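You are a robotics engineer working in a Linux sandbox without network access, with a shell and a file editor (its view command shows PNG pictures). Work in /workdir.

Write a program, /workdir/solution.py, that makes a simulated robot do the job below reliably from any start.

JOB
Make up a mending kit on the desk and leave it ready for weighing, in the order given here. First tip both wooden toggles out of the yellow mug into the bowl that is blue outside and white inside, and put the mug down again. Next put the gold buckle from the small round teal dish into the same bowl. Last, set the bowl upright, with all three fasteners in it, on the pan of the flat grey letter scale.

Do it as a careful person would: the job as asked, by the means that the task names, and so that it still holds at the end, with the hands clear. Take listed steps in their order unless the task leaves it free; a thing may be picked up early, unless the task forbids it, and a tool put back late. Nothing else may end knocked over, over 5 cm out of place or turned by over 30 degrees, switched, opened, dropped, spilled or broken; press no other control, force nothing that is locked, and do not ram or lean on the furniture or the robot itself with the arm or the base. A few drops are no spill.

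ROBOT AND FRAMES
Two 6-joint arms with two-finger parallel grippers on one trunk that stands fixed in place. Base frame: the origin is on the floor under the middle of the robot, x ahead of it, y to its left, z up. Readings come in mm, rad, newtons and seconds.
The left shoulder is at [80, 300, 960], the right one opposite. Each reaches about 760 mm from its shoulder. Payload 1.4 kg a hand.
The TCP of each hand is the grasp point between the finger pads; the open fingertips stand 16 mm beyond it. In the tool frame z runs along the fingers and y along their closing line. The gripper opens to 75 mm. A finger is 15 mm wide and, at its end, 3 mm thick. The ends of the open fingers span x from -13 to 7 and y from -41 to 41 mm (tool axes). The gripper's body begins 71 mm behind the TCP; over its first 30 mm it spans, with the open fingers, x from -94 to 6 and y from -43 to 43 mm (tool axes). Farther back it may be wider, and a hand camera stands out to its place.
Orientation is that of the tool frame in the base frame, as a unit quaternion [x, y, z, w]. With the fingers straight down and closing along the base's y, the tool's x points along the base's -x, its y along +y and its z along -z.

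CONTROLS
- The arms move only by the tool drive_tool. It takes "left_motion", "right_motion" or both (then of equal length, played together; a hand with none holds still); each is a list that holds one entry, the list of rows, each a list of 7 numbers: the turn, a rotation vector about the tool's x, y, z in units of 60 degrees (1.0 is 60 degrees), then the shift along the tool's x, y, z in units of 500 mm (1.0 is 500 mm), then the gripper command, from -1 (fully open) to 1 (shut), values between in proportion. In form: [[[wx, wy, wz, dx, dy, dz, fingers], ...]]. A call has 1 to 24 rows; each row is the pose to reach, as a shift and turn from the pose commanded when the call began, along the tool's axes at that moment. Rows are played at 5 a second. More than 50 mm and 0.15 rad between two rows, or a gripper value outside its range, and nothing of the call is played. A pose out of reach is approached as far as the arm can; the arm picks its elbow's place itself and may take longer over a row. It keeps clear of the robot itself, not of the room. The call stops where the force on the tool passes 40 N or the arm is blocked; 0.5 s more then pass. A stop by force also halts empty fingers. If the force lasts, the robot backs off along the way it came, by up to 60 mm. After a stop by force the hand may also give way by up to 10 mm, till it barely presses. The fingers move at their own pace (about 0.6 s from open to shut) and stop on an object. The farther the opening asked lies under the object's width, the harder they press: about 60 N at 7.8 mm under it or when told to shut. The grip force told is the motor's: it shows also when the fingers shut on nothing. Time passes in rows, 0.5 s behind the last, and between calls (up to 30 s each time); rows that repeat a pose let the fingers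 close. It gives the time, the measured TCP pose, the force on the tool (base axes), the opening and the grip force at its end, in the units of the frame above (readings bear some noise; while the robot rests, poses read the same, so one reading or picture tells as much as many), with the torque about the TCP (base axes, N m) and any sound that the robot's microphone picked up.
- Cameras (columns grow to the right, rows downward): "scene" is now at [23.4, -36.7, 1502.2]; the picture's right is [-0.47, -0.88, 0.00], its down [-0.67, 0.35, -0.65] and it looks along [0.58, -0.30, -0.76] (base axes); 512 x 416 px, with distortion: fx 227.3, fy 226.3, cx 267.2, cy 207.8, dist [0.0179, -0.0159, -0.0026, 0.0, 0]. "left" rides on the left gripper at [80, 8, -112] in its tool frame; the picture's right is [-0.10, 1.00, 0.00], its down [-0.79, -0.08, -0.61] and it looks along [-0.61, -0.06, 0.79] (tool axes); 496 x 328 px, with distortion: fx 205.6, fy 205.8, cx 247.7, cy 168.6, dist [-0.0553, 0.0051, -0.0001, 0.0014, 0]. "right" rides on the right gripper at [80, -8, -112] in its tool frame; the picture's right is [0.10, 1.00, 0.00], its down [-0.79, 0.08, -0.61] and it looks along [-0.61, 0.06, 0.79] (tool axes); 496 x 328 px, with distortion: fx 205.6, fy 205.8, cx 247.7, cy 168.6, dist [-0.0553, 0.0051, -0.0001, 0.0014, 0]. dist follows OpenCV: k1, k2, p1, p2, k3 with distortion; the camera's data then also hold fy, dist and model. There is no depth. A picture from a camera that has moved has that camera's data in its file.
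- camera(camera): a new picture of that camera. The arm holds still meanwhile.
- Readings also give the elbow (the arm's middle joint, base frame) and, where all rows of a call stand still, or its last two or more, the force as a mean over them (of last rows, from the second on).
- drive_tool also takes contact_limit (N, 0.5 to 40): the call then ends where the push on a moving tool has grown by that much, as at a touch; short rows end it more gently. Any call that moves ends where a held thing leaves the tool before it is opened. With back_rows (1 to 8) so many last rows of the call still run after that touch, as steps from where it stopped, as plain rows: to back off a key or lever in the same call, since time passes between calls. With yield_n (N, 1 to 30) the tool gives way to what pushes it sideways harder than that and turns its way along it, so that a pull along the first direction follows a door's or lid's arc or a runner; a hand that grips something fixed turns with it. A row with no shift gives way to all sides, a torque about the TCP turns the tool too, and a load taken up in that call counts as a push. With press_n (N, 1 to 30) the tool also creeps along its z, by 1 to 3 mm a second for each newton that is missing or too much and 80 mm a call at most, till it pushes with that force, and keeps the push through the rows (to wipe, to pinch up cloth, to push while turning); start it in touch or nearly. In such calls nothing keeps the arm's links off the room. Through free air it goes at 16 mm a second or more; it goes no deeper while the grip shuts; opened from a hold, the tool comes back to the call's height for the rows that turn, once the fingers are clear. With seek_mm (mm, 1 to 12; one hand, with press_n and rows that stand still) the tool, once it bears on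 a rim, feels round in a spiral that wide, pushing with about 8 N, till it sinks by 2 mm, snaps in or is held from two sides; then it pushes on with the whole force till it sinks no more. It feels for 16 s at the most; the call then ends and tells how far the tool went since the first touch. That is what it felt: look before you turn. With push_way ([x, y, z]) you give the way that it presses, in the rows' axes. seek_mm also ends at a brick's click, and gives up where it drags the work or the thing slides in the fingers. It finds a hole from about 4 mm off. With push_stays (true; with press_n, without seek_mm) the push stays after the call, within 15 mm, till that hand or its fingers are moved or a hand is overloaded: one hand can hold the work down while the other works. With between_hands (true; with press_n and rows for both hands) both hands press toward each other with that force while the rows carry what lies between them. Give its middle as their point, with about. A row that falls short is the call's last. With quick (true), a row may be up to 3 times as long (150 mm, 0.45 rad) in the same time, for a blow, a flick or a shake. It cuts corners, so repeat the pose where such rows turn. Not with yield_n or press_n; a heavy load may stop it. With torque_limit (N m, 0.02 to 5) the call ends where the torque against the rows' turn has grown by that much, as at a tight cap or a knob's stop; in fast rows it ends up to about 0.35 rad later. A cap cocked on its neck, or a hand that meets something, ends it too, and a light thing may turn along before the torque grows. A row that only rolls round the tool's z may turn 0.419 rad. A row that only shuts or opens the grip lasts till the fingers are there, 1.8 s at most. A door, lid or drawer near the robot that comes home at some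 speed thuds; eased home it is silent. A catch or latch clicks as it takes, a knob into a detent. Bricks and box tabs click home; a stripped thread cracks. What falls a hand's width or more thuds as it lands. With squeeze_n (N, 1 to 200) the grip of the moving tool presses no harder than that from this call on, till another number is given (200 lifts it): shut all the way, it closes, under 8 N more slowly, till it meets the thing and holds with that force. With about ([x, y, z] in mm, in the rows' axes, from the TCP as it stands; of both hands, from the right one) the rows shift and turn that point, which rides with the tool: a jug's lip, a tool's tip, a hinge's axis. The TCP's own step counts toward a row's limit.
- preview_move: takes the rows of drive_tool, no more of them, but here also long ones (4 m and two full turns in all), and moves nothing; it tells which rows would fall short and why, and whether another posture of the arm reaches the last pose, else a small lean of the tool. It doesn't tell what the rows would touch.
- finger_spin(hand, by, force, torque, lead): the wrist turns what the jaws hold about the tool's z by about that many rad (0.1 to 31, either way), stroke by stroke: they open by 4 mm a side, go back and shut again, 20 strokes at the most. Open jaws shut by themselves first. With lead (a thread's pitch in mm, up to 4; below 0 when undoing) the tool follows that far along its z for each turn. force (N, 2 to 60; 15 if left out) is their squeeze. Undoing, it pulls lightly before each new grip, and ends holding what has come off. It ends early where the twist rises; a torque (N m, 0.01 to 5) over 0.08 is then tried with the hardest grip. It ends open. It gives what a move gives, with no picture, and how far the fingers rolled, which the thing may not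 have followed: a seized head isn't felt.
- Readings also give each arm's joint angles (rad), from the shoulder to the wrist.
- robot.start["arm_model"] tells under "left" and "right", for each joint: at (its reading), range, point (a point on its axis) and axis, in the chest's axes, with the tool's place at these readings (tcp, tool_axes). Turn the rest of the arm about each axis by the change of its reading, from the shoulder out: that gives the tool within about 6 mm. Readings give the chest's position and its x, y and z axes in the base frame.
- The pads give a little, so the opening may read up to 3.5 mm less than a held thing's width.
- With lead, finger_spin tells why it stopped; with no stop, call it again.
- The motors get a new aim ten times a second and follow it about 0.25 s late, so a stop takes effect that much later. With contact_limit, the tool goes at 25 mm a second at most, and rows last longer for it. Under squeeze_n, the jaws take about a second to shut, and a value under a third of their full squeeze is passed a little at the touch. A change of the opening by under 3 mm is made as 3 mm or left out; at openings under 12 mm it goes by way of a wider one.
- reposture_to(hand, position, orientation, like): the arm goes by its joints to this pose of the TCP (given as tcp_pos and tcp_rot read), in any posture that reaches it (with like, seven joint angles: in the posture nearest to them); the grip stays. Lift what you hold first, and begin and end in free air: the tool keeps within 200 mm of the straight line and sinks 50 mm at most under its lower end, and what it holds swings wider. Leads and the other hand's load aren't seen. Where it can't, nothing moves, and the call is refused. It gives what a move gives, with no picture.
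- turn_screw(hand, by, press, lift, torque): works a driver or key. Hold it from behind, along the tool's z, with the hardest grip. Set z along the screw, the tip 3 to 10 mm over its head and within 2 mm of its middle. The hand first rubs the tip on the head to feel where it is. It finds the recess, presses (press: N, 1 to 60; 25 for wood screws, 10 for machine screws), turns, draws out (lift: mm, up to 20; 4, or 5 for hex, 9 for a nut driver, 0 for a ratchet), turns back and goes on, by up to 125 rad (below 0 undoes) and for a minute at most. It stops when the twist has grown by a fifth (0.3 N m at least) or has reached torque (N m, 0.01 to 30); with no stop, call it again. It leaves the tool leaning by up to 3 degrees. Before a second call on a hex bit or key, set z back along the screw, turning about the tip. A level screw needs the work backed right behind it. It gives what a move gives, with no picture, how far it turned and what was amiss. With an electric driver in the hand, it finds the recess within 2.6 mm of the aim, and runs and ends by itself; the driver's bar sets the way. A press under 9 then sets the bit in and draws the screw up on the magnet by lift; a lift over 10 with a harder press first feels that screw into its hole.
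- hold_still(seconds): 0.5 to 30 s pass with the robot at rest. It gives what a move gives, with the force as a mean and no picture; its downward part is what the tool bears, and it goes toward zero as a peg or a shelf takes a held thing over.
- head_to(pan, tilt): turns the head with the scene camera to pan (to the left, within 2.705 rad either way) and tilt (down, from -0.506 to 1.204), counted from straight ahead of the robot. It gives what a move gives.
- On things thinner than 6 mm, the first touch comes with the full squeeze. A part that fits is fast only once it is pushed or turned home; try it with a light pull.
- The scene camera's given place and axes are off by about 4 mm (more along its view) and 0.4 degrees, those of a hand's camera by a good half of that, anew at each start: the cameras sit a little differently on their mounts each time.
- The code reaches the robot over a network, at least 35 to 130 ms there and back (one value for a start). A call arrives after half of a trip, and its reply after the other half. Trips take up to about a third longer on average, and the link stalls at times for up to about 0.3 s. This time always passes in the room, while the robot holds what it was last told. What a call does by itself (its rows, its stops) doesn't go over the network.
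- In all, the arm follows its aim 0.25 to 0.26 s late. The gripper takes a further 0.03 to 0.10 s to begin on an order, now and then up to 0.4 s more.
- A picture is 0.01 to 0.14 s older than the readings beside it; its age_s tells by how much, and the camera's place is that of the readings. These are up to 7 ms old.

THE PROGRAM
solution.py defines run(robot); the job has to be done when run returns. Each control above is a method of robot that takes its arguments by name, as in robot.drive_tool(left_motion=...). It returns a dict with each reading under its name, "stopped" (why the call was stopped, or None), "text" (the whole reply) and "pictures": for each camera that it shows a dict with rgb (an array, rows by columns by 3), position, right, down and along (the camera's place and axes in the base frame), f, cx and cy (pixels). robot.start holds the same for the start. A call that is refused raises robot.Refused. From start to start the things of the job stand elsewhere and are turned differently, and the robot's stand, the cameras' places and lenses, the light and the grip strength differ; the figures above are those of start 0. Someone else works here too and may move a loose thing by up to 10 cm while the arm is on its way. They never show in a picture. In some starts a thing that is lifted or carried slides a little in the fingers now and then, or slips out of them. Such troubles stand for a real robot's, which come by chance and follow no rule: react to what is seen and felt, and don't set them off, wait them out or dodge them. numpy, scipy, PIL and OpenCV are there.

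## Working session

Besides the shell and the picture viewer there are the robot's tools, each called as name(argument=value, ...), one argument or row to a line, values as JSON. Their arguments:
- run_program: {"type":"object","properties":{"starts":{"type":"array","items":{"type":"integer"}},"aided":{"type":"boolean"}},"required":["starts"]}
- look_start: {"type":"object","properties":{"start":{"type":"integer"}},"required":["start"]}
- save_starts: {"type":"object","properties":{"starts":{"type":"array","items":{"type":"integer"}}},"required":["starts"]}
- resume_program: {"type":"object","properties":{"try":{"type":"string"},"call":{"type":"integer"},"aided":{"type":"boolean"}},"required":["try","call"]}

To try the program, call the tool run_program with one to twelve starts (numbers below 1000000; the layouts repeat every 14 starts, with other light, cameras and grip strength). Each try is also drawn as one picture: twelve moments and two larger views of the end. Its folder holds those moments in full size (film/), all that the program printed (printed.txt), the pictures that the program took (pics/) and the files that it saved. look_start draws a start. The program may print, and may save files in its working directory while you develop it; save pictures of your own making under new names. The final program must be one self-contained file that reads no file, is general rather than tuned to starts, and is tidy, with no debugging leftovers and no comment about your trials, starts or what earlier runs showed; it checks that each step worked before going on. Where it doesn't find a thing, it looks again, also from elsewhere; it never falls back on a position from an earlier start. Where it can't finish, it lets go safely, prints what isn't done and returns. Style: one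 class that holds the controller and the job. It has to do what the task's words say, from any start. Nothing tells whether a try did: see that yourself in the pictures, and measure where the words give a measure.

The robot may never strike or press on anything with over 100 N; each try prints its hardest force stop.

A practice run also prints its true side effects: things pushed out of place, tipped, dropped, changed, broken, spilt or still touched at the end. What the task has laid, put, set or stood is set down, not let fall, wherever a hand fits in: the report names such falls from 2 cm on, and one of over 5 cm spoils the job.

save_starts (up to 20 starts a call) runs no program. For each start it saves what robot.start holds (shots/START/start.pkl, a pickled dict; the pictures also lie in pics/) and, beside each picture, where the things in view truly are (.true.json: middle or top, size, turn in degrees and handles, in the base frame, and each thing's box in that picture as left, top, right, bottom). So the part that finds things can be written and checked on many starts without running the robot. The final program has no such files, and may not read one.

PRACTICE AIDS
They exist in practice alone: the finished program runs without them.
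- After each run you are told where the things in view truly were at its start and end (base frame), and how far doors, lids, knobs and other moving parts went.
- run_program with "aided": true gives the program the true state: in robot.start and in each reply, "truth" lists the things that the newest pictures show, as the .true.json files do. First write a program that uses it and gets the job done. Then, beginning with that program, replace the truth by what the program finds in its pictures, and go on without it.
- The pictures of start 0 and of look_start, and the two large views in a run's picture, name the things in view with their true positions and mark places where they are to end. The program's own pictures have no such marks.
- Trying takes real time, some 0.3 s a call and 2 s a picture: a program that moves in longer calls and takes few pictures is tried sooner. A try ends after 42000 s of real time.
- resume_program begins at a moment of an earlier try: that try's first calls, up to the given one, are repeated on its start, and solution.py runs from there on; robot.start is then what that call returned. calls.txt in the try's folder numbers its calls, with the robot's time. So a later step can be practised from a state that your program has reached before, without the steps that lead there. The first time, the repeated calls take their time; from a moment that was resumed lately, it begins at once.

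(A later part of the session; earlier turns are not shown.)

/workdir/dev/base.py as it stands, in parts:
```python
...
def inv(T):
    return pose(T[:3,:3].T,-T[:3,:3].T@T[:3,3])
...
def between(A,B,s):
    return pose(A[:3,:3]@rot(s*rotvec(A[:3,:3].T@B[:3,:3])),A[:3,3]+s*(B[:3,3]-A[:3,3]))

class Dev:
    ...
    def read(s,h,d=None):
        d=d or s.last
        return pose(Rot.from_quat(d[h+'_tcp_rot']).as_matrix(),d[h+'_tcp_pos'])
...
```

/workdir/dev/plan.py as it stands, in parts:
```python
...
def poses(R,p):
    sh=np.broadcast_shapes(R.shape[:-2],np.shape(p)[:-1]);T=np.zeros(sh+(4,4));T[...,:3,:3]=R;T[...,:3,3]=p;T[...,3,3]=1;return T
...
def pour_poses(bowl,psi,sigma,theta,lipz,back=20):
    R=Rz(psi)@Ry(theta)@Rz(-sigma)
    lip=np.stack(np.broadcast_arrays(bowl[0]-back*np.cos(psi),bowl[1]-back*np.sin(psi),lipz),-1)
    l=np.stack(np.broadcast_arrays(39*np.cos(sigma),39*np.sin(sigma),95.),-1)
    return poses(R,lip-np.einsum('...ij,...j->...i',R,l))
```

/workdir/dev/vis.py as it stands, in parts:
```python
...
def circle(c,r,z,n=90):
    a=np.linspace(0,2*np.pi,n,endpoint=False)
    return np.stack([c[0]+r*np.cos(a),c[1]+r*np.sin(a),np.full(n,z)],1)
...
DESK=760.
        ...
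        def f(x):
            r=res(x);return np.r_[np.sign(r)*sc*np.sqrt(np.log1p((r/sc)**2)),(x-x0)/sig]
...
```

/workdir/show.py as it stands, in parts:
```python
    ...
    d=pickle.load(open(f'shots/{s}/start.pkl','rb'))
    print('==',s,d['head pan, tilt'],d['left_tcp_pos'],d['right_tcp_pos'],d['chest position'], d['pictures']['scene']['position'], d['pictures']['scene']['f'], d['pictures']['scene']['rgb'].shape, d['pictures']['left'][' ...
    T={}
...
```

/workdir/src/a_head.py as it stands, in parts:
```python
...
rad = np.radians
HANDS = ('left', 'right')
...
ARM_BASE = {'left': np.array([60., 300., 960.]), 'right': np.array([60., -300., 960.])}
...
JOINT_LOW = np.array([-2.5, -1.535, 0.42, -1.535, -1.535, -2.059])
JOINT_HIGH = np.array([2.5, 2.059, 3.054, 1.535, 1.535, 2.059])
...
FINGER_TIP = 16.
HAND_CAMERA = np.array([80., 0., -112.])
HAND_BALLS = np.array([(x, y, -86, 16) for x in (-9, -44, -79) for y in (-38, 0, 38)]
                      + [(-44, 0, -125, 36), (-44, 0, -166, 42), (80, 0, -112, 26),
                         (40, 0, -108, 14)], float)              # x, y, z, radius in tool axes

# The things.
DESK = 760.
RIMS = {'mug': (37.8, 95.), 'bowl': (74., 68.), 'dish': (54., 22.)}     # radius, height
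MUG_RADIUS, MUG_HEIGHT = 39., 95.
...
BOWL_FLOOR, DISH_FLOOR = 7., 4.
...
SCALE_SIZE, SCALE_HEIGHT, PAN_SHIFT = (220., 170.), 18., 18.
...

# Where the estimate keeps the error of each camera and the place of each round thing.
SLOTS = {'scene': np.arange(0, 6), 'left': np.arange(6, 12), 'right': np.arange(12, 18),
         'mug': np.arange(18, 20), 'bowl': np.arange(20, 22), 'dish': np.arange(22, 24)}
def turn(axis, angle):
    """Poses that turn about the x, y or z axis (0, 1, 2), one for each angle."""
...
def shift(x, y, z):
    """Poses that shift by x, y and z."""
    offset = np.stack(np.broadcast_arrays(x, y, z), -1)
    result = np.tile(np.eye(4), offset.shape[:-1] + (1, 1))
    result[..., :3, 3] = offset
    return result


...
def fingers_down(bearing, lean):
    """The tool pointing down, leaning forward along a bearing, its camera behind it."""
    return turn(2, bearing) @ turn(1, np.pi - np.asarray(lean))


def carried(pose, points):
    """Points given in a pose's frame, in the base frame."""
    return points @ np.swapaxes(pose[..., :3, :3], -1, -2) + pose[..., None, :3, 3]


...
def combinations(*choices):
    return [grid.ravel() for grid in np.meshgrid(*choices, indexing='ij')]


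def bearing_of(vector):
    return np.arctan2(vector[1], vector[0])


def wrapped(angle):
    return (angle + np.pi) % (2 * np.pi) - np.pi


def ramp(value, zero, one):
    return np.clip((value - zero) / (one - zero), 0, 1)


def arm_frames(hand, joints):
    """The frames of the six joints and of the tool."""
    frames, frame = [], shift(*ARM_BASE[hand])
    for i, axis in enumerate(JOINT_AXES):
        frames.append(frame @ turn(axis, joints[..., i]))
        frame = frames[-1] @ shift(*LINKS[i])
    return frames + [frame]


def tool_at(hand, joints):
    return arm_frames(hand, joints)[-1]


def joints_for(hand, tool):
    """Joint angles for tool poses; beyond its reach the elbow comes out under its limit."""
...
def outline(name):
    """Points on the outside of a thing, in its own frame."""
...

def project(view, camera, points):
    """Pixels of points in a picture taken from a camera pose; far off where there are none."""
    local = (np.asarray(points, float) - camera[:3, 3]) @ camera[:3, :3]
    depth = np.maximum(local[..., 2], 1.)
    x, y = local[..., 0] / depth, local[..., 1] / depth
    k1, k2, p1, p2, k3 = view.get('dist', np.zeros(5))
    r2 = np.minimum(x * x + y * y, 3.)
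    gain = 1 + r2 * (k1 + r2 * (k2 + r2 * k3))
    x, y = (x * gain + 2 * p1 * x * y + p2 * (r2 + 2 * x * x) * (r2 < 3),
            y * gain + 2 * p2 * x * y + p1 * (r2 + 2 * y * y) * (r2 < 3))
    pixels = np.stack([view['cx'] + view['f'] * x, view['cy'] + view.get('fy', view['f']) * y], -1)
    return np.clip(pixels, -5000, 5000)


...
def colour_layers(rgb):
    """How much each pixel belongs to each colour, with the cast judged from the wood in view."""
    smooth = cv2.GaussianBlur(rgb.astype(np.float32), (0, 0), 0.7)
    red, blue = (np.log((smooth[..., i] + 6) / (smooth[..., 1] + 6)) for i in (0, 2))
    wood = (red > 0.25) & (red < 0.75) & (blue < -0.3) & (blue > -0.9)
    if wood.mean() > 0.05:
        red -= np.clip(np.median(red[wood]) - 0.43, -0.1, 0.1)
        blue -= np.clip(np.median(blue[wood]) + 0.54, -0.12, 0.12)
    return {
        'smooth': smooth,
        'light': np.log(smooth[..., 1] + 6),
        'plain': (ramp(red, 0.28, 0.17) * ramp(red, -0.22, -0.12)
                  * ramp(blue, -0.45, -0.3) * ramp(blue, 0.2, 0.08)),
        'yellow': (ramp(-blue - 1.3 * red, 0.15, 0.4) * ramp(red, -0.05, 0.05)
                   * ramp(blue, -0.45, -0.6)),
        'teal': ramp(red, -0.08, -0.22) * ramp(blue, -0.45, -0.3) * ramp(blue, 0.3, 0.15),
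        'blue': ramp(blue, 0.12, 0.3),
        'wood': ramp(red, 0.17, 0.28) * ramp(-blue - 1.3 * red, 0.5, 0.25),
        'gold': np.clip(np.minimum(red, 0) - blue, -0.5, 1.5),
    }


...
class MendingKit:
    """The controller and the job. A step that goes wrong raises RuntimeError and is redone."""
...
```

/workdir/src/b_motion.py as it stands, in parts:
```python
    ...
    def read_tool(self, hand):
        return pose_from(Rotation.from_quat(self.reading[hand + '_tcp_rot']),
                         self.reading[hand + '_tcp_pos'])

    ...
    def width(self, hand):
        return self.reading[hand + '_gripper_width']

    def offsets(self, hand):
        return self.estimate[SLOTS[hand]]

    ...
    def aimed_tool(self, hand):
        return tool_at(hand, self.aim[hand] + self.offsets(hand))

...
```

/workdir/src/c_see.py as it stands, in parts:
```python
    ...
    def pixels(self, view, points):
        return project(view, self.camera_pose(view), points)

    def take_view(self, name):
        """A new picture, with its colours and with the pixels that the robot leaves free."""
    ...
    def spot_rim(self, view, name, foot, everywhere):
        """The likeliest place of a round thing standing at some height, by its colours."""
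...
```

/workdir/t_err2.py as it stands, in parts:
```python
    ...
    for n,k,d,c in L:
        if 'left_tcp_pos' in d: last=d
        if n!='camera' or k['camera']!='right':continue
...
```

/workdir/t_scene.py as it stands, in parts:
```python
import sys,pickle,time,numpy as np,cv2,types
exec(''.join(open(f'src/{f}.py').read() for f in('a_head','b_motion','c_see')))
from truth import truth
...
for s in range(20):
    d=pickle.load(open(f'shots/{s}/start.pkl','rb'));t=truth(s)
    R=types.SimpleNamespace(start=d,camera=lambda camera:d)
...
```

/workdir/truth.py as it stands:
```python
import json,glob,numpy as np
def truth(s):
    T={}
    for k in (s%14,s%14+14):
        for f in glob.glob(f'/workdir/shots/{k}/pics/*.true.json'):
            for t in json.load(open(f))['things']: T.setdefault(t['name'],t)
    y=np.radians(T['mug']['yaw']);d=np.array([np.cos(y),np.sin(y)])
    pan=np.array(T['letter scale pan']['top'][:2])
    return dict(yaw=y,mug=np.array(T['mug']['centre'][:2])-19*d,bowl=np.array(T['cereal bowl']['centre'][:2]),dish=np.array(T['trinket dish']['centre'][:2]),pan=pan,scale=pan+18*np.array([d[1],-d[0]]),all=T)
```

View /workdir/v/a.png

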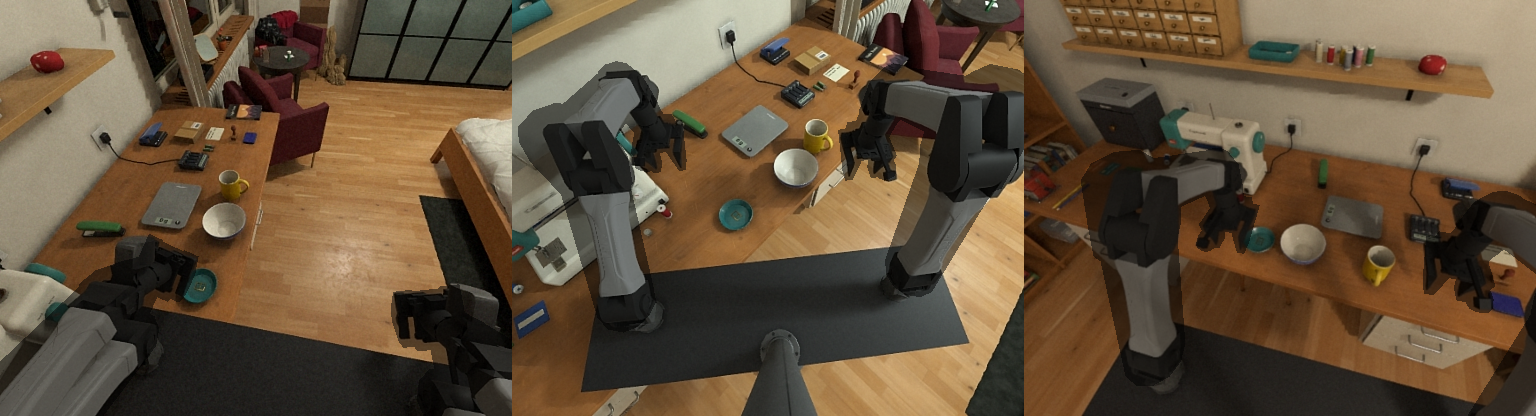

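```bash
cd /workdir && cat > t_m4.py <<'E'
import sys,pickle,time,numpy as np,cv2,types
exec(''.join(open(f'src/{f}.py').read() for f in('a_head','b_motion','c_see')))
from truth import truth
np.set_printoptions(precision=2,suppress=True,linewidth=200)
s=4
d=pickle.load(open(f'shots/{s}/start.pkl','rb'));t=truth(s)
R=types.SimpleNamespace(start=d,camera=lambda camera:d)
k=MendingKit(R);v=k.take_view('scene')
print(t['mug'],k.spot_rim(v,'mug',DESK,True))
p=k.pixels(v,np.r_[t['mug'],855.]);x,y=p.astype(int)
c=lambda im:cv2.resize(im[y-30:y+40,x-35:x+35],None,fx=5,fy=5,interpolation=cv2.INTER_NEAREST)
g=lambda a:np.repeat((a*255).astype(np.uint8)[...,None],3,2)
cv2.imwrite('v/a.png',np.hstack([c(v['rgb'][:,:,::-1]),c(g(v['plain'])),c(g(v['yellow']))]))
print(v['rgb'][y-8:y+8:2,x-10:x+10:3])
E
python3 t_m4.py
```

```text
[668.67 281.  ] [510. 252.]
[[[126  78  39]
  [128  81  42]
  [126  79  40]
  [126  82  42]
  [122  74  36]
  [123  72  34]
  [131  84  44]]

 [[126  82  41]
  [128  82  42]
  [125  77  40]
  [114  73  39]
  [123  86  50]
  [115  79  42]
  [134  84  43]]

 [[126  78  39]
  [122  77  38]
  [148 116  85]
  [118 100  71]
  [ 90  76  50]
  [ 88  72  45]
  [157 125  88]]

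 [[126  80  42]
  [134 102  70]
  [127 114  92]
  [102  90  67]
  [ 91  80  56]
  [ 91  79  56]
  [ 83  69  41]]

 [[126  81  43]
  [189 172 145]
  [120 111  92]
  [ 97  84  65]
  [ 89  79  55]
  [ 83  71  47]
  [ 87  76  50]]

 [[117  78  38]
  [162 152 127]
  [106  97  77]
  [ 91  80  59]
  [ 80  68  47]
  [ 81  69  46]
  [ 86  72  46]]

 [[120  76  41]
  [176 163 140]
  [100  90  73]
  [ 75  65  48]
  [ 70  59  39]
  [ 70  60  36]
  [ 80  67  36]]

 [[121  77  40]
  [148 128  92]
  [ 93  83  64]
  [ 71  61  43]
  [ 63  52  33]
  [ 66  57  29]
  [122 105  49]]]
```

View /workdir/v/a.png

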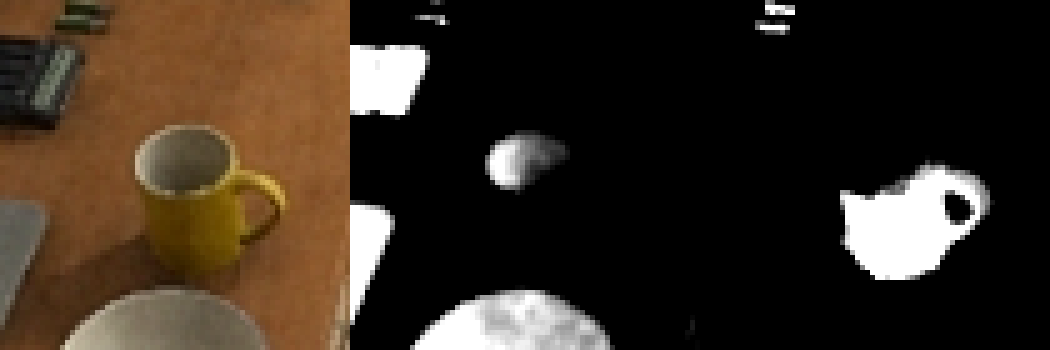

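```bash
cd /workdir && sed -i "s/\* ramp(blue, -0.45, -0.3) \* ramp(blue, 0.2, 0.08)),/* ramp(blue, -0.62, -0.42) * ramp(blue, 0.2, 0.08)),/" src/a_head.py && grep -n "ramp(blue, -0.62" src/a_head.py && python3 t_scene.py; nproc
```

```text
187:                  * ramp(blue, -0.62, -0.42) * ramp(blue, 0.2, 0.08)),
 0 mug [-3.  3.]  bowl [-4.  1.]  dish [-5.  4.]  yaw 9 pan [ 2. -0.] yaw 0 sc 0.95 [0.16, 0.06] 0.4s
 1 mug [ 1. -3.]  bowl [-4. -3.]  dish [-6. -1.]  yaw 6 pan [ 4. -3.] yaw -0 sc 0.94 [0.14, 0.05] 0.4s
 2 mug [ 4. 10.]  bowl [2. 7.]  dish [2. 6.]  yaw 4 pan [7. 8.] yaw 0 sc 0.94 [0.14, 0.05] 0.4s
 3 mug [7. 8.]  bowl [5. 6.]  dish [2. 8.]  yaw 6 pan [11.  6.] yaw 1 sc 0.91 [0.15, 0.06] 0.4s
 4 mug [-2. -2.]  bowl [ 1. -3.]  dish [ 0. -4.]  yaw 6 pan [ 4. -2.] yaw 1 sc 0.87 [0.18, 0.07] 0.4s
 5 mug [0. 3.]  bowl [-0.  2.]  dish [-3.  4.]  yaw -44 pan [6. 0.] yaw 0 sc 0.95 [0.13, 0.06] 0.4s
 6 mug [1. 0.]  bowl [-0.  1.]  dish [1. 1.]  yaw 3 pan [ 6. -1.] yaw -1 sc 0.91 [0.14, 0.1] 0.4s
 7 mug [ 7. 10.]  bowl [5. 7.]  dish [2. 9.]  yaw 3 pan [12. 10.] yaw 1 sc 0.95 [0.13, 0.05] 0.4s
 8 mug [-4.  1.]  bowl [-5.  0.]  dish [-6.  1.]  yaw 7 pan [0. 1.] yaw 1 sc 0.96 [0.18, 0.05] 0.4s
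 9 mug [-4.  9.]  bowl [-2.  5.]  dish [-2.  4.]  yaw 8 pan [1. 5.] yaw 0 sc 0.92 [0.14, 0.05] 0.4s
10 mug [ 6. -4.]  bowl [ 5. -5.]  dish [ 5. -3.]  yaw 6 pan [12. -6.] yaw 1 sc 0.95 [0.16, 0.07] 0.4s
11 mug [1. 1.]  bowl [-2. -2.]  dish [-4. -2.]  yaw -37 pan [ 3. -0.] yaw 1 sc 0.96 [0.15, 0.06] 0.4s
12 mug [4. 9.]  bowl [3. 7.]  dish [ 1. 10.]  yaw 4 pan [11.  9.] yaw 0 sc 0.94 [0.15, 0.05] 0.4s
13 mug [-3.  7.]  bowl [-6.  3.]  dish [-6.  2.]  yaw 2 pan [-1.  5.] yaw -1 sc 0.90 [0.14, 0.13] 0.4s
14 mug [-2.  7.]  bowl [-2.  3.]  dish [-2.  5.]  yaw 6 pan [2. 3.] yaw 0 sc 0.95 [0.18, 0.06] 0.4s
15 mug [ 9. -6.]  bowl [ 5. -7.]  dish [ 2. -4.]  yaw 3 pan [12. -5.] yaw -0 sc 0.97 [0.18, 0.06] 0.4s
16 mug [ 8. -2.]  bowl [ 6. -2.]  dish [ 6. -0.]  yaw 4 pan [15. -3.] yaw 0 sc 0.97 [0.18, 0.06] 0.4s
17 mug [1. 1.]  bowl [-2. -2.]  dish [-5. -2.]  yaw 2 pan [ 3. -2.] yaw 1 sc 0.93 [0.16, 0.06] 0.4s
18 mug [3. 7.]  bowl [3. 5.]  dish [-0.  6.]  yaw 4 pan [10.  9.] yaw 1 sc 0.90 [0.14, 0.06] 0.4s
19 mug [-1.  2.]  bowl [-0.  1.]  dish [-3.  2.]  yaw 12 pan [3. 0.] yaw 0 sc 0.96 [0.17, 0.05] 0.4s
2
```

```bash
cd /workdir && cat > t_lay.py <<'E'
import pickle,numpy as np,cv2
exec(''.join(open(f'src/{f}.py').read() for f in('a_head',)))
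from truth import truth
np.set_printoptions(precision=0,suppress=True,linewidth=200)
ims=[]
for s in range(14):
    t=truth(s);d=pickle.load(open(f'shots/{s}/start.pkl','rb'))
    im=np.full((380,380,3),255,np.uint8);k=0.26
    P=lambda p:(int(190-p[1]*k),int(330-p[0]*k))
    for n,r,c in(('mug',39,(0,200,230)),('bowl',75,(200,0,0)),('dish',54,(150,150,0))):cv2.circle(im,P(t[n]),int(r*k),c,2)
    cv2.line(im,P(t['mug']),P(t['mug']+76*np.array([np.cos(t['yaw']),np.sin(t['yaw'])])),(0,200,230),2)
    for n,o in t['all'].items():
        if n in('mug','cereal bowl','trinket dish','wooden toggle','belt buckle'):continue
        c=o.get('centre',o.get('top'));sz=o.get('size',[20,20,20]);y=np.radians(o.get('yaw',0))
        pts=carried(shift(c[0],c[1],0)@turn(2,y),np.array([(-1,-1,0),(1,-1,0),(1,1,0),(-1,1,0)])*np.array([sz[0],sz[1],0])/2)
        cv2.polylines(im,[np.array([P(p) for p in pts])],True,(0,0,255) if len(sz)>2 and sz[2]>70 else (120,120,120),1)
    for h in HANDS:
        cv2.circle(im,P(ARM_BASE[h]),10,(0,0,0),-1);cv2.line(im,P(ARM_BASE[h]),P(d[h+'_tcp_pos']),(0,0,0),1);cv2.circle(im,P(ARM_BASE[h]),int(600*k),(200,200,200),1)
    cv2.putText(im,str(s),(5,20),0,.6,(0,0,0),2);ims.append(im)
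    print(s,'mug',t['mug'],round(np.degrees(t['yaw'])),'bowl',t['bowl'],'dish',t['dish'],'pan',t['pan'],'L',np.array(d['left_tcp_pos']),'R',np.array(d['right_tcp_pos']))
ims+= [ims[0]*0]
cv2.imwrite('v/a.png',np.vstack([np.hstack(ims[i:i+5]) for i in(0,5,10)]))
print({n:(np.array(o.get('size',[])),o.get('centre',o.get('top'))[2]) for n,o in truth(8)['all'].items()})
E
python3 t_lay.py
```

```text
0 mug [ 579. -296.] -142 bowl [ 438. -146.] dish [329.  16.] pan [ 691. -102.] L [ 307.  301. 1034.] R [ 258. -595.  888.]
1 mug [ 614. -190.] -138 bowl [460. -95.] dish [345. 105.] pan [714.  11.] L [386. 223. 885.] R [ 398. -300.  884.]
2 mug [ 596. -192.] -140 bowl [411. -40.] dish [338. 114.] pan [703.   5.] L [309. 300. 885.] R [ 399. -303.  884.]
3 mug [ 561. -209.] -177 bowl [505. -16.] dish [536. 190.] pan [ 765. -115.] L [398. 300. 886.] R [ 397. -299.  884.]
4 mug [669. 281.] -89 bowl [490. 250.] dish [268. 271.] pan [581. 488.] L [248. 313. 879.] R [ 243. -314.  876.]
5 mug [ 637. -278.] -140 bowl [ 472. -142.] dish [379.  28.] pan [744. -81.] L [299. 246. 885.] R [ 398. -299.  884.]
6 mug [ 526. -137.] 179 bowl [488.  23.] dish [533. 262.] pan [736. -60.] L [397. 301. 885.] R [ 399. -303.  884.]
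7 mug [ 668. -118.] -129 bowl [461.   7.] dish [355. 131.] pan [735.  96.] L [398. 300. 885.] R [ 398. -303.  883.]
8 mug [ 607. -200.] -139 bowl [ 473. -112.] dish [343. 101.] pan [710.  -1.] L [498. 297. 866.] R [ 394. -300.  884.]
9 mug [ 658. -162.] -128 bowl [514. -92.] dish [343.  85.] pan [722.  53.] L [497. 298. 864.] R [ 394. -303.  884.]
10 mug [ 456. -204.] -175 bowl [433. -18.] dish [417. 194.] pan [ 656. -103.] L [393. 299. 890.] R [ 398. -303.  884.]
11 mug [ 613. -272.] -139 bowl [ 457. -132.] dish [351.  30.] pan [718. -74.] L [296. 245. 883.] R [ 398. -303.  885.]
12 mug [ 675. -143.] -130 bowl [561. -23.] dish [367. 112.] pan [746.  70.] L [302. 300. 888.] R [ 397. -303.  885.]
13 mug [ 480. -152.] 177 bowl [494.  90.] dish [502. 247.] pan [693. -82.] L [397. 300. 885.] R [ 397. -303.  884.]
{'mug': (array([116.,  78.,  95.]), 807.0), 'cereal bowl': (array([150., 148.,  68.]), 794.0), 'belt buckle': (array([32., 24.,  4.]), 766.0), 'letter scale pan': (array([146., 140.]), 778.0), 'sewing machine switch': (array([], dtype=float64), 795.0), 'sewing speed dial': (array([], dtype=float64), 875.0), 'handwheel': (array([], dtype=float64), 975.0), 'thread spool': (array([25., 25., 55.]), 787.0), 'empty bobbin': (array([20., 20., 12.]), 766.0), 'sewing machine': (array([390., 170., 332.]), 926.0), 'stapler arm': (array([], dtype=float64), 801.0), 'stapler': (array([150.,  38.,  32.]), 776.0), 'sewing machine cord': (array([], dtype=float64), 775.0), 'trinket dish': (array([110., 105.,  22.]), 771.0), 'letter scale tare button': (array([], dtype=float64), 779.0), 'letter scale': (array([170., 220.,  18.]), 769.0)}
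```

View /workdir/v/a.png

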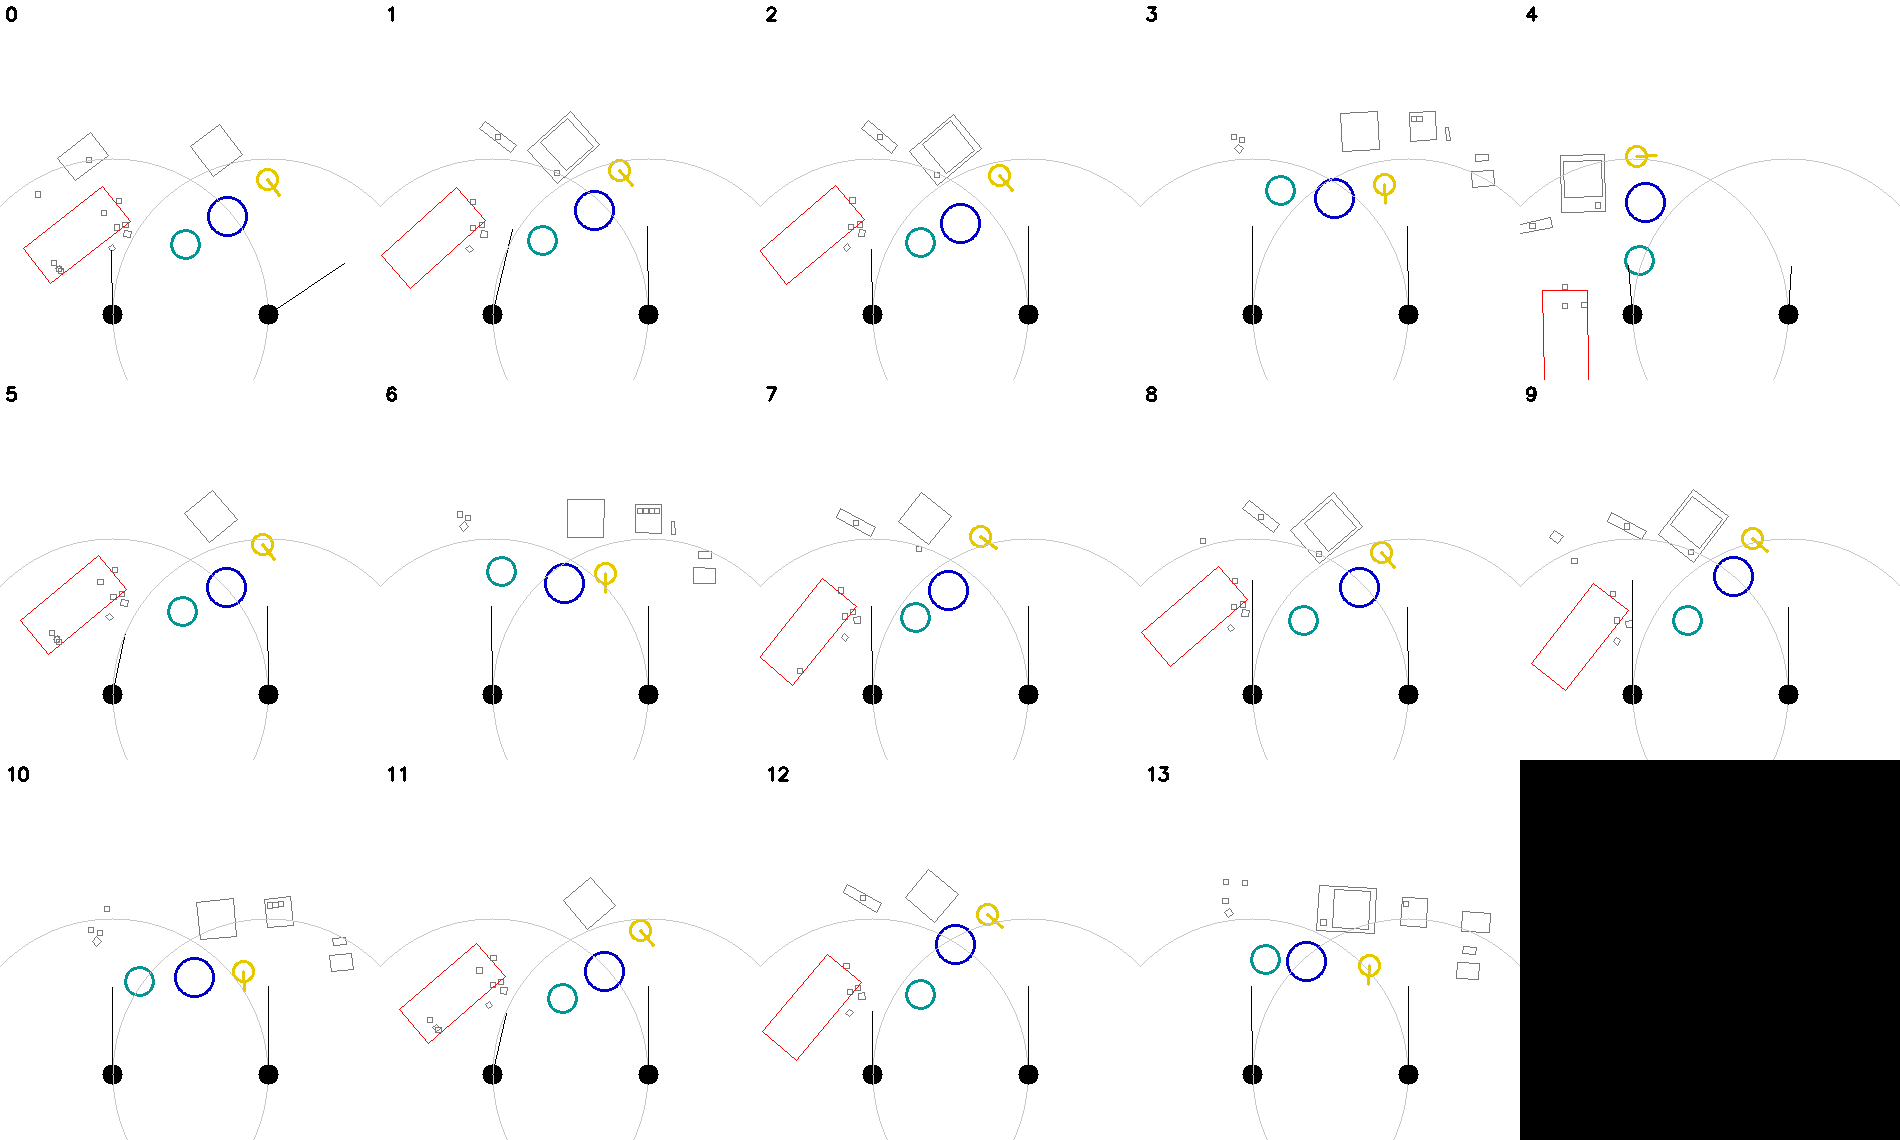

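```bash
cd /workdir
python3 - <<'E'
p='src/a_head.py';s=open(p).read()
s=s.replace("""                         (40, 0, -108, 14)], float)              # x, y, z, radius in tool axes
""","""                         (40, 0, -108, 14)], float)              # x, y, z, radius in tool axes
FINGER_BALLS = np.array([(-3., 4, 9, 7), (-3, 6, -15, 9), (-22, 6, -15, 9), (-3, 10, -45, 10),
                         (-50, 10, -45, 10)])                   # y counted from the pad
PLATE_FRONT, PLATE_TOP = 150., 890.                             # the plate that bears the arms
""")
s=s.replace('''def arm_frames(hand, joints):''','''def corner_distance(beside, above):
    """Distance from a solid, given how far points lie beside it and above it."""
    return (np.hypot(np.maximum(beside, 0), np.maximum(above, 0))
            + np.minimum(np.maximum(beside, above), 0))


def arm_frames(hand, joints):''')
s=s.replace('''def project(view, camera, points):''','''def pour_poses(bowl, bearing, lip, tilt):
    """The mug tilted toward a bearing over the bowl, the point of its rim at the angle lip
    lowest, and its wall a little above the bowl's rim."""
    height = bowl[2, 3] + RIMS['bowl'][1] + np.maximum(16 + 50 / np.tan(tilt), -8)
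    return (shift(bowl[0, 3], bowl[1, 3], height) @ turn(2, bearing) @ shift(-25, 0, 0)
            @ turn(1, tilt) @ shift(-MUG_RADIUS, 0, -MUG_HEIGHT) @ turn(2, -lip))


def project(view, camera, points):''')
s=s.replace("""    return np.arctan2(vector[1], vector[0])""","""    return np.arctan2(vector[..., 1], vector[..., 0])""")
open(p,'w').write(s)
E
cat > src/d_plan.py <<'E'

    # ------------------------------------------------------------------ planning

    def margin(self, hand, joints, load):
        """How far true joint angles, and the commands for them, stay within the limits."""
        read = joints - self.offsets(hand)
        both = np.stack([read, read - self.sag(hand, read, load)])
        room = np.minimum(both - JOINT_LOW, JOINT_HIGH - both) * (1, 1, 0.4, 1, 1, 1)
        return room.min(axis=(0, -1))

    def distance(self, points, names):
        """How far points are from the desk (if named), some things and the robot's plate."""
        gaps = [corner_distance(points[..., 0] - PLATE_FRONT, points[..., 2] - PLATE_TOP)]
        if 'desk' in names:
            gaps.append(points[..., 2] - DESK - 5)
        for name in names & self.things.keys():
            x, y, z = np.moveaxis(carried(np.linalg.inv(self.things[name]), points), -1, 0)
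            if name == 'scale':
                beside = np.maximum(np.abs(x) - SCALE_SIZE[0] / 2, np.abs(y) - SCALE_SIZE[1] / 2)
                gaps.append(corner_distance(beside, z))
            if name == 'mug':
                gaps.append(corner_distance(np.maximum(np.abs(x - 56) - 20, np.abs(y) - 8), z - 84))
            if name in RIMS:
                gaps.append(corner_distance(np.hypot(x, y) - RIMS[name][0] - 1, z - RIMS[name][1]))
        return np.min(gaps, axis=0)

    def clearance(self, hand, joints, load, touching=()):
        """The least gap round an arm and its load. Fingers and load may touch what is named."""
        *frames, tool = arm_frames(hand, joints)
        elbow, wrist = frames[2][..., None, :3, 3], frames[3][..., None, :3, 3]
        body = np.concatenate([carried(tool, HAND_BALLS[:, :3]), wrist, (elbow + wrist) / 2], -2)
        radii = np.r_[HAND_BALLS[:, 3], 42, 45]
        finger = FINGER_BALLS[:, :3] + (0, (20 if load or touching else self.width(hand)) / 2, 0)
        ends = np.vstack([finger, finger * (1, -1, 1)])
        sizes = np.tile(FINGER_BALLS[:, 3], 2)
        names = {'desk', 'scale', *RIMS}
        if load:
            names.discard(load[0])
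            ends = np.vstack([ends, carried(load[1], outline(load[0]))])
            sizes = np.pad(sizes, (0, len(ends) - len(sizes)))
        ends = carried(tool, ends)
        other = HANDS[hand == 'left']
        *frames, tool = arm_frames(other, self.home[other])
        others = np.vstack([carried(tool, np.array([(0, 0, -20), (-44, 0, -110), HAND_CAMERA])),
                            frames[3][:3, 3], frames[2][:3, 3]])
        apart = np.linalg.norm(body[..., None, :] - others, axis=-1) - (65, 90, 45, 70, 80)
        return np.min([(self.distance(body, names) - radii).min(-1),
                       (self.distance(ends, names - set(touching)) - sizes).min(-1),
                       (apart.min(-1) - radii).min(-1)], axis=0)

    def strain(self, hand, tools, load=None, touching=()):
        """A cost for tool poses: nought with room to spare, 100 or more where they can't be."""
        joints = joints_for(hand, tools)
        margin = self.margin(hand, joints, load)
        cost = 3 * ramp(margin, rad(9), 0) ** 2 + 100 * (margin < 0)
        possible = margin >= 0
        gap = self.clearance(hand, joints[possible], load, touching)
        cost[possible] += 3 * ramp(gap, 25, 0) ** 2 + 100 * (gap < 2)
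        return cost

    def effort(self, hand, tools, others):
        """How far the joints have to turn between tool poses."""
        return np.linalg.norm(joints_for(hand, tools) - joints_for(hand, others), axis=-1)

    def route(self, hand, goal):
        """True joint angles from here to a tool pose, lifted just over what lies between."""
        load, start = self.held[hand], self.aimed_tool(hand)
        ends = joints_for(hand, np.array([start, goal]))
        count = int(max(np.linalg.norm(goal[:3, 3] - start[:3, 3]) / (18 if load else 28),
                        np.abs(ends[1] - ends[0]).max() / 0.09)) + 2
        tools = tool_at(hand, np.linspace(*ends, count))
        tools[:, 2, 3] = np.linspace(start[2, 3], goal[2, 3], count)
        lifts = np.arange(0, 141, 5.)
        joints = np.clip(joints_for(hand, shift(0, 0, lifts[:, None]) @ tools),
                         JOINT_LOW + self.offsets(hand), JOINT_HIGH + self.offsets(hand))
        needed = np.minimum(self.clearance(hand, joints, load), 18).argmax(0)
        apart = np.abs(np.arange(count) - np.arange(count)[:, None])
        levels = (needed - 4 * np.maximum(apart - 1, 0)).max(1)
        up, down = (np.r_[0:level:3, level, level] for level in (levels[0], levels[-1]))
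        return np.vstack([joints[up[1:], 0], joints[levels, np.arange(count)][1:-1],
                          joints[down[:0:-1], -1], ends[1]])

    def plan_view(self, hand, point, slope, near, side=0.):
        """A tool pose, not far from another, whose camera looks down on a point at some slope
        and from some angle to the side of the arm."""
        aside, lean, steep, reach = combinations(
            rad(np.arange(-60, 61, 15)), rad(np.arange(0, 51, 10)), rad(np.arange(30, 71, 8)),
            (170., 210., 260., 320.))
        bearing = bearing_of(point - ARM_BASE[hand]) + aside
        tools = (shift(*point) @ turn(2, bearing) @ turn(1, steep) @ shift(-reach, 0, 0)
                 @ turn(1, -steep) @ fingers_down(0, lean) @ shift(*-HAND_CAMERA))
        cost = (self.strain(hand, tools, self.held[hand]) + 0.4 * self.effort(hand, tools, near)
                + ((rad(68) - steep - lean) / rad(12)) ** 2 + ((steep - slope) / rad(15)) ** 2
                + ((aside - side) / rad(35)) ** 2 + ((reach - 200) / 100) ** 2)
        return cost.min(), tools[cost.argmin()]

    def plan_tipping(self, hand, grasp):
        """The best way to tip the mug out when it is held by a grasp: its cost, its bearing
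        and the lip's angle on the mug."""
        bearing, lip = combinations(rad(np.arange(0, 360, 10)), rad(np.arange(-40, 41, 10)))
        lip = wrapped(lip + bearing_of(grasp[:, 2]))
        tools = pour_poses(self.things['bowl'], bearing[:, None], lip[:, None],
                           np.linspace(*TIPPING, 7)) @ grasp
        load = 'mug', np.linalg.inv(grasp)
        standing = self.things['mug'] @ grasp
        joints = joints_for(hand, tools)
        halfway = tool_at(hand, (joints[:, 0] + joints_for(hand, standing)) / 2) @ load[1]
        cost = (self.strain(hand, tools, load, ['bowl']).max(1)
                + 0.3 * self.effort(hand, tools[:, 0], standing)
                + 0.3 * (np.diff(joints, axis=1) ** 2).sum((1, 2))
                + 100 * (halfway[:, 2, 2] < np.cos(TIPPING[0])) + 100 * (np.abs(lip) < rad(60)))
        return cost.min(), bearing[cost.argmin()], lip[cost.argmin()]

    def plan_mug(self, hand):
        """The cost and the tool pose of the best grasp of the mug: by its handle, or else by
        its rim, in a way that lets it be tipped out."""
        spot, side, lean = combinations(rad(np.arange(60, 301, 15)), (-1, 1), rad([45, 52]))
        grasps = np.vstack([shift(59, 0, 62) @ fingers_down(np.pi, rad([45, 55])),
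                            turn(2, spot) @ shift(37.5, 0, 80) @ fingers_down(side * np.pi / 2, lean)])
        tools = self.things['mug'] @ grasps
        cost = self.strain(hand, np.array([tools, backed_off(tools)]), None, ['mug']).max(0)
        cost += 0.3 * np.linalg.norm(joints_for(hand, tools)[:, 4:], axis=1)
        cost[2:] += 3
        total = np.full(len(cost), 1e3)
        for i in np.argsort(cost)[:8]:
            if cost[i] < min(total.min(), 100):
                total[i] = cost[i] + self.plan_tipping(hand, grasps[i])[0]
        return total.min(), tools[total.argmin()]

    def plan_laying(self, hand, spot):
        """The cost and the tool pose for opening the fingertips at a spot in the bowl."""
        aside, lean = combinations(rad(np.arange(-45, 46, 15)), rad(np.arange(15, 41, 5)))
        tools = (shift(*spot) @ fingers_down(bearing_of(spot - ARM_BASE[hand]) + aside, lean)
                 @ shift(-4, 0, -FINGER_TIP))
        cost = (self.strain(hand, np.array([tools, shift(0, 0, 70) @ tools]), None, ['bowl']).max(0)
                + aside ** 2 + 4 * lean ** 2)
        return cost.min(), tools[cost.argmin()]

    def plan_buckle(self, hand):
        """The cost and the tool pose of the best pinch of the buckle, by its long sides if that
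        can be, with the fingertips on what it lies on."""
        quarter, lean = combinations(np.arange(4), rad(np.arange(0, 36, 5)))
        tools = (self.things['buckle'] @ shift(0, 0, 5 * np.sin(lean))
                 @ fingers_down(quarter * np.pi / 2, lean)
                 @ shift(3 - 5 * ramp(lean, 0, rad(20)), 0, -FINGER_TIP))
        cost = (self.strain(hand, np.array([tools, backed_off(tools)]), None, ['dish', 'desk']).max(0)
                + 0.3 * np.linalg.norm(joints_for(hand, tools)[:, 4:], axis=1)
                + 0.7 * (quarter % 2) + 6 * lean ** 2)
        laying = self.plan_laying(hand, self.things['bowl'][:3, 3] + (0, 0, BOWL_FLOOR))[0]
        return cost.min() + laying, tools[cost.argmin()]

    def plan_weighing(self, hand, grasp, start):
        """The cost and the tool pose for standing the bowl on the pan: in its middle, or a
        little nearer where that is beyond reach."""
        pan = (self.things['scale'] @ shift(PAN_SHIFT, 0, 0))[:3, 3]
        yaw, short = combinations(rad(np.arange(0, 360, 7.5)), np.arange(0, 25, 6.))
        tools = (shift(*pan) @ turn(2, bearing_of(ARM_BASE[hand] - pan)) @ shift(short, 0, 0)
                 @ turn(2, yaw) @ grasp)
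        cost = (self.strain(hand, np.array([tools, shift(0, 0, 25) @ tools]),
                            ('bowl', np.linalg.inv(grasp)), ['scale', 'desk']).max(0)
                + 0.5 * self.effort(hand, tools, start) + (short / 13) ** 2)
        return cost.min(), tools[cost.argmin()]

    def plan_bowl(self, hand):
        """The cost and the tool pose of the best grasp of the bowl's wall from which the bowl
        can be stood on the pan."""
        best = 1e3, None
        for side, lean in zip(*combinations((-1, 1), rad([0, 15, 30, 45]))):
            grasp = (shift(*BOWL_GRIP) @ turn(1, BOWL_SLOPE) @ fingers_down(side * np.pi / 2, lean))
            tools = self.things['bowl'] @ turn(2, rad(np.arange(0, 360, 7.5))) @ grasp
            cost = (self.strain(hand, np.array([tools, backed_off(tools)]), None, ['bowl']).max(0)
                    + 0.3 * np.linalg.norm(joints_for(hand, tools)[:, 4:], axis=1) + 2 * lean ** 2)
            tool = tools[cost.argmin()]
            total = cost.min() + self.plan_weighing(hand, grasp, tool)[0]
            if total < best[0]:
                best = total, tool
        return best
E
python3 - <<'E'
p='/workdir/src/a_head.py';s=open(p).read()
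s=s.replace('''def carried(pose, points):''','''def backed_off(tool):
    """The pose from which the tool goes into a grasp."""
    return shift(0, 0, 15) @ tool @ shift(0, 0, -45)


def carried(pose, points):''')
s=s.replace('''
# Where the estimate keeps''','''BOWL_GRIP, BOWL_SLOPE = (69., 0., 52.), rad(20)     # a point in the bowl's wall, the wall's slope
TIPPING = rad([60, 134])                            # the mug's first and last tilt over the bowl

# Where the estimate keeps''')
open(p,'w').write(s)
E
cat > t_plan3.py <<'E'
import sys,pickle,time,numpy as np,cv2,types
exec(''.join(open(f'src/{f}.py').read() for f in('a_head','b_motion','c_see','d_plan')))
from truth import truth
np.set_printoptions(precision=0,suppress=True,linewidth=200)
D=np.degrees
def kit(s):
    d=pickle.load(open(f'shots/{s}/start.pkl','rb'));t=truth(s)
    k=MendingKit(types.SimpleNamespace(start=d,camera=lambda camera:d))
    k.things=dict(mug=shift(*t['mug'],DESK)@turn(2,t['yaw']),bowl=shift(*t['bowl'],DESK),dish=shift(*t['dish'],DESK),scale=shift(*t['scale'],778)@turn(2,t['yaw']+np.pi/2))
    b=t['all']['belt buckle'];k.things['buckle']=shift(*b['centre'][:2],764)@turn(2,rad(b['yaw']))
    return k
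if __name__=='__main__':
  for s in range(14):
    k=kit(s);t0=time.time();o=f'{s:2d}'
    for f in(k.plan_mug,k.plan_buckle,k.plan_bowl):
        r={h:f(h) for h in HANDS};h=min(r,key=lambda h:r[h][0]);T=r[h][1]
        o+=f" | {f.__name__[5:]} L{r['left'][0]:.1f} R{r['right'][0]:.1f} lean{D(np.arccos(-T[2,2])):.0f} q{D(joints_for(h,T))[3:]}"
        if f==k.plan_mug:
            g=np.linalg.solve(k.things['mug'],T);c,b,l=k.plan_tipping(h,g);o+=f" g{g[:2,3]} tip {c:.1f} {D(wrapped(b-bearing_of(k.things['bowl'][:3,3]-ARM_BASE[h]))):.0f} {D(wrapped(l-bearing_of(g[:,2]))):.0f}"
        if f==k.plan_bowl:
            g=np.linalg.solve(k.things['bowl'],T);c,P=k.plan_weighing(h,g,T);o+=f" w {c:.1f} short {np.linalg.norm((P@np.linalg.inv(g))[:2,3]-truth(s)['pan']):.0f}"
    print(o,f'{time.time()-t0:.1f}s')
E
python3 t_plan3.py
```

```text
 0 | mug L1000.0 R1.5 lean55 q[ -7. -41. -37.] g[59.  0.] tip 1.2 108 20 | buckle L3.5 R2.5 lean0 q[52.  0. 11.] | bowl L8.0 R1.2 lean20 q[ 42. -20.  11.] w 1.0 short 0 0.2s
 1 | mug L1000.0 R1.6 lean55 q[-11. -34. -28.] g[59. -0.] tip 1.3 93 20 | buckle L3.2 R4.8 lean0 q[ 36.  -0. -70.] | bowl L2.3 R3.4 lean48 q[ -8.  12. -16.] w 0.9 short 6 0.2s
 2 | mug L1000.0 R1.6 lean55 q[-15. -32. -26.] g[59. -0.] tip 1.3 93 20 | buckle L2.8 R2.7 lean10 q[53.  3. 16.] | bowl L2.2 R2.5 lean48 q[-17.  14. -14.] w 0.9 short 0 0.2s
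 3 | mug L1000.0 R2.2 lean55 q[-32.   9.   6.] g[59. -0.] tip 2.1 -93 -30 | buckle L2.8 R105.7 lean5 q[ 61.  -1. -15.] | bowl L103.6 R3.7 lean48 q[-14. -10.  18.] w 2.3 short 12 0.2s
 4 | mug L106.7 R1000.0 lean45 q[18. 13. 13.] g[-36.  10.] tip 103.6 -13 20 | buckle L2.8 R206.4 lean0 q[24.  0. 70.] | bowl L0.5 R104.8 lean20 q[58. 20.  3.] w 0.4 short 0 0.4s
 5 | mug L1000.0 R1.6 lean55 q[ -1. -40. -35.] g[59. -0.] tip 1.3 -101 -10 | buckle L3.9 R2.5 lean0 q[62.  0.  5.] | bowl L103.7 R2.8 lean48 q[-21. -16.  12.] w 1.4 short 6 0.2s
 6 | mug L2.1 R2.1 lean55 q[-27.  24.  18.] g[59. -0.] tip 1.9 93 30 | buckle L2.5 R105.9 lean5 q[56. -0. -3.] | bowl L103.6 R2.6 lean48 q[-12.  12. -17.] w 1.2 short 6 0.2s
 7 | mug L1000.0 R1.7 lean55 q[  3. -36. -30.] g[59.  0.] tip 1.5 103 20 | buckle L2.9 R2.9 lean0 q[ 35.  -0. -74.] | bowl L2.1 R103.6 lean48 q[-16.  14. -14.] w 0.8 short 0 0.2s
 8 | mug L1000.0 R1.8 lean55 q[-12. -34. -28.] g[59. -0.] tip 1.5 -104 -20 | buckle L3.5 R2.7 lean10 q[50.  2. 13.] | bowl L2.3 R2.6 lean48 q[ -4.  11. -17.] w 0.9 short 6 0.2s
 9 | mug L1000.0 R1.9 lean55 q[  6. -40. -36.] g[59.  0.] tip 1.6 105 10 | buckle L3.5 R2.5 lean5 q[57.  0.  2.] | bowl L1.9 R103.6 lean48 q[  1.  15. -14.] w 0.5 short 0 0.2s
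10 | mug L108.3 R2.2 lean55 q[-40.  12.   9.] g[59. -0.] tip 1.7 103 20 | buckle L2.6 R105.7 lean0 q[ 44.  -0. -19.] | bowl L2.7 R0.8 lean20 q[65. 20.  0.] w 0.7 short 0 0.3s
11 | mug L1000.0 R1.7 lean55 q[ -3. -40. -36.] g[59. -0.] tip 1.4 -93 -20 | buckle L3.5 R2.5 lean0 q[57.  0.  7.] | bowl L103.7 R2.2 lean48 q[-23. -15.  14.] w 0.9 short 0 0.2s
12 | mug L1000.0 R2.1 lean55 q[  5. -37. -32.] g[59.  0.] tip 1.8 91 30 | buckle L3.5 R3.1 lean10 q[57.  1.  3.] | bowl L2.9 R103.6 lean48 q[  1.  15. -13.] w 1.6 short 12 0.2s
13 | mug L1.9 R3.4 lean55 q[ 15. -44. -42.] g[59.  0.] tip 1.5 106 10 | buckle L2.5 R106.4 lean0 q[59. -0. -4.] | bowl L5.8 R1.1 lean36 q[ 29. -18.  10.] w 0.5 short 0 0.3s
```

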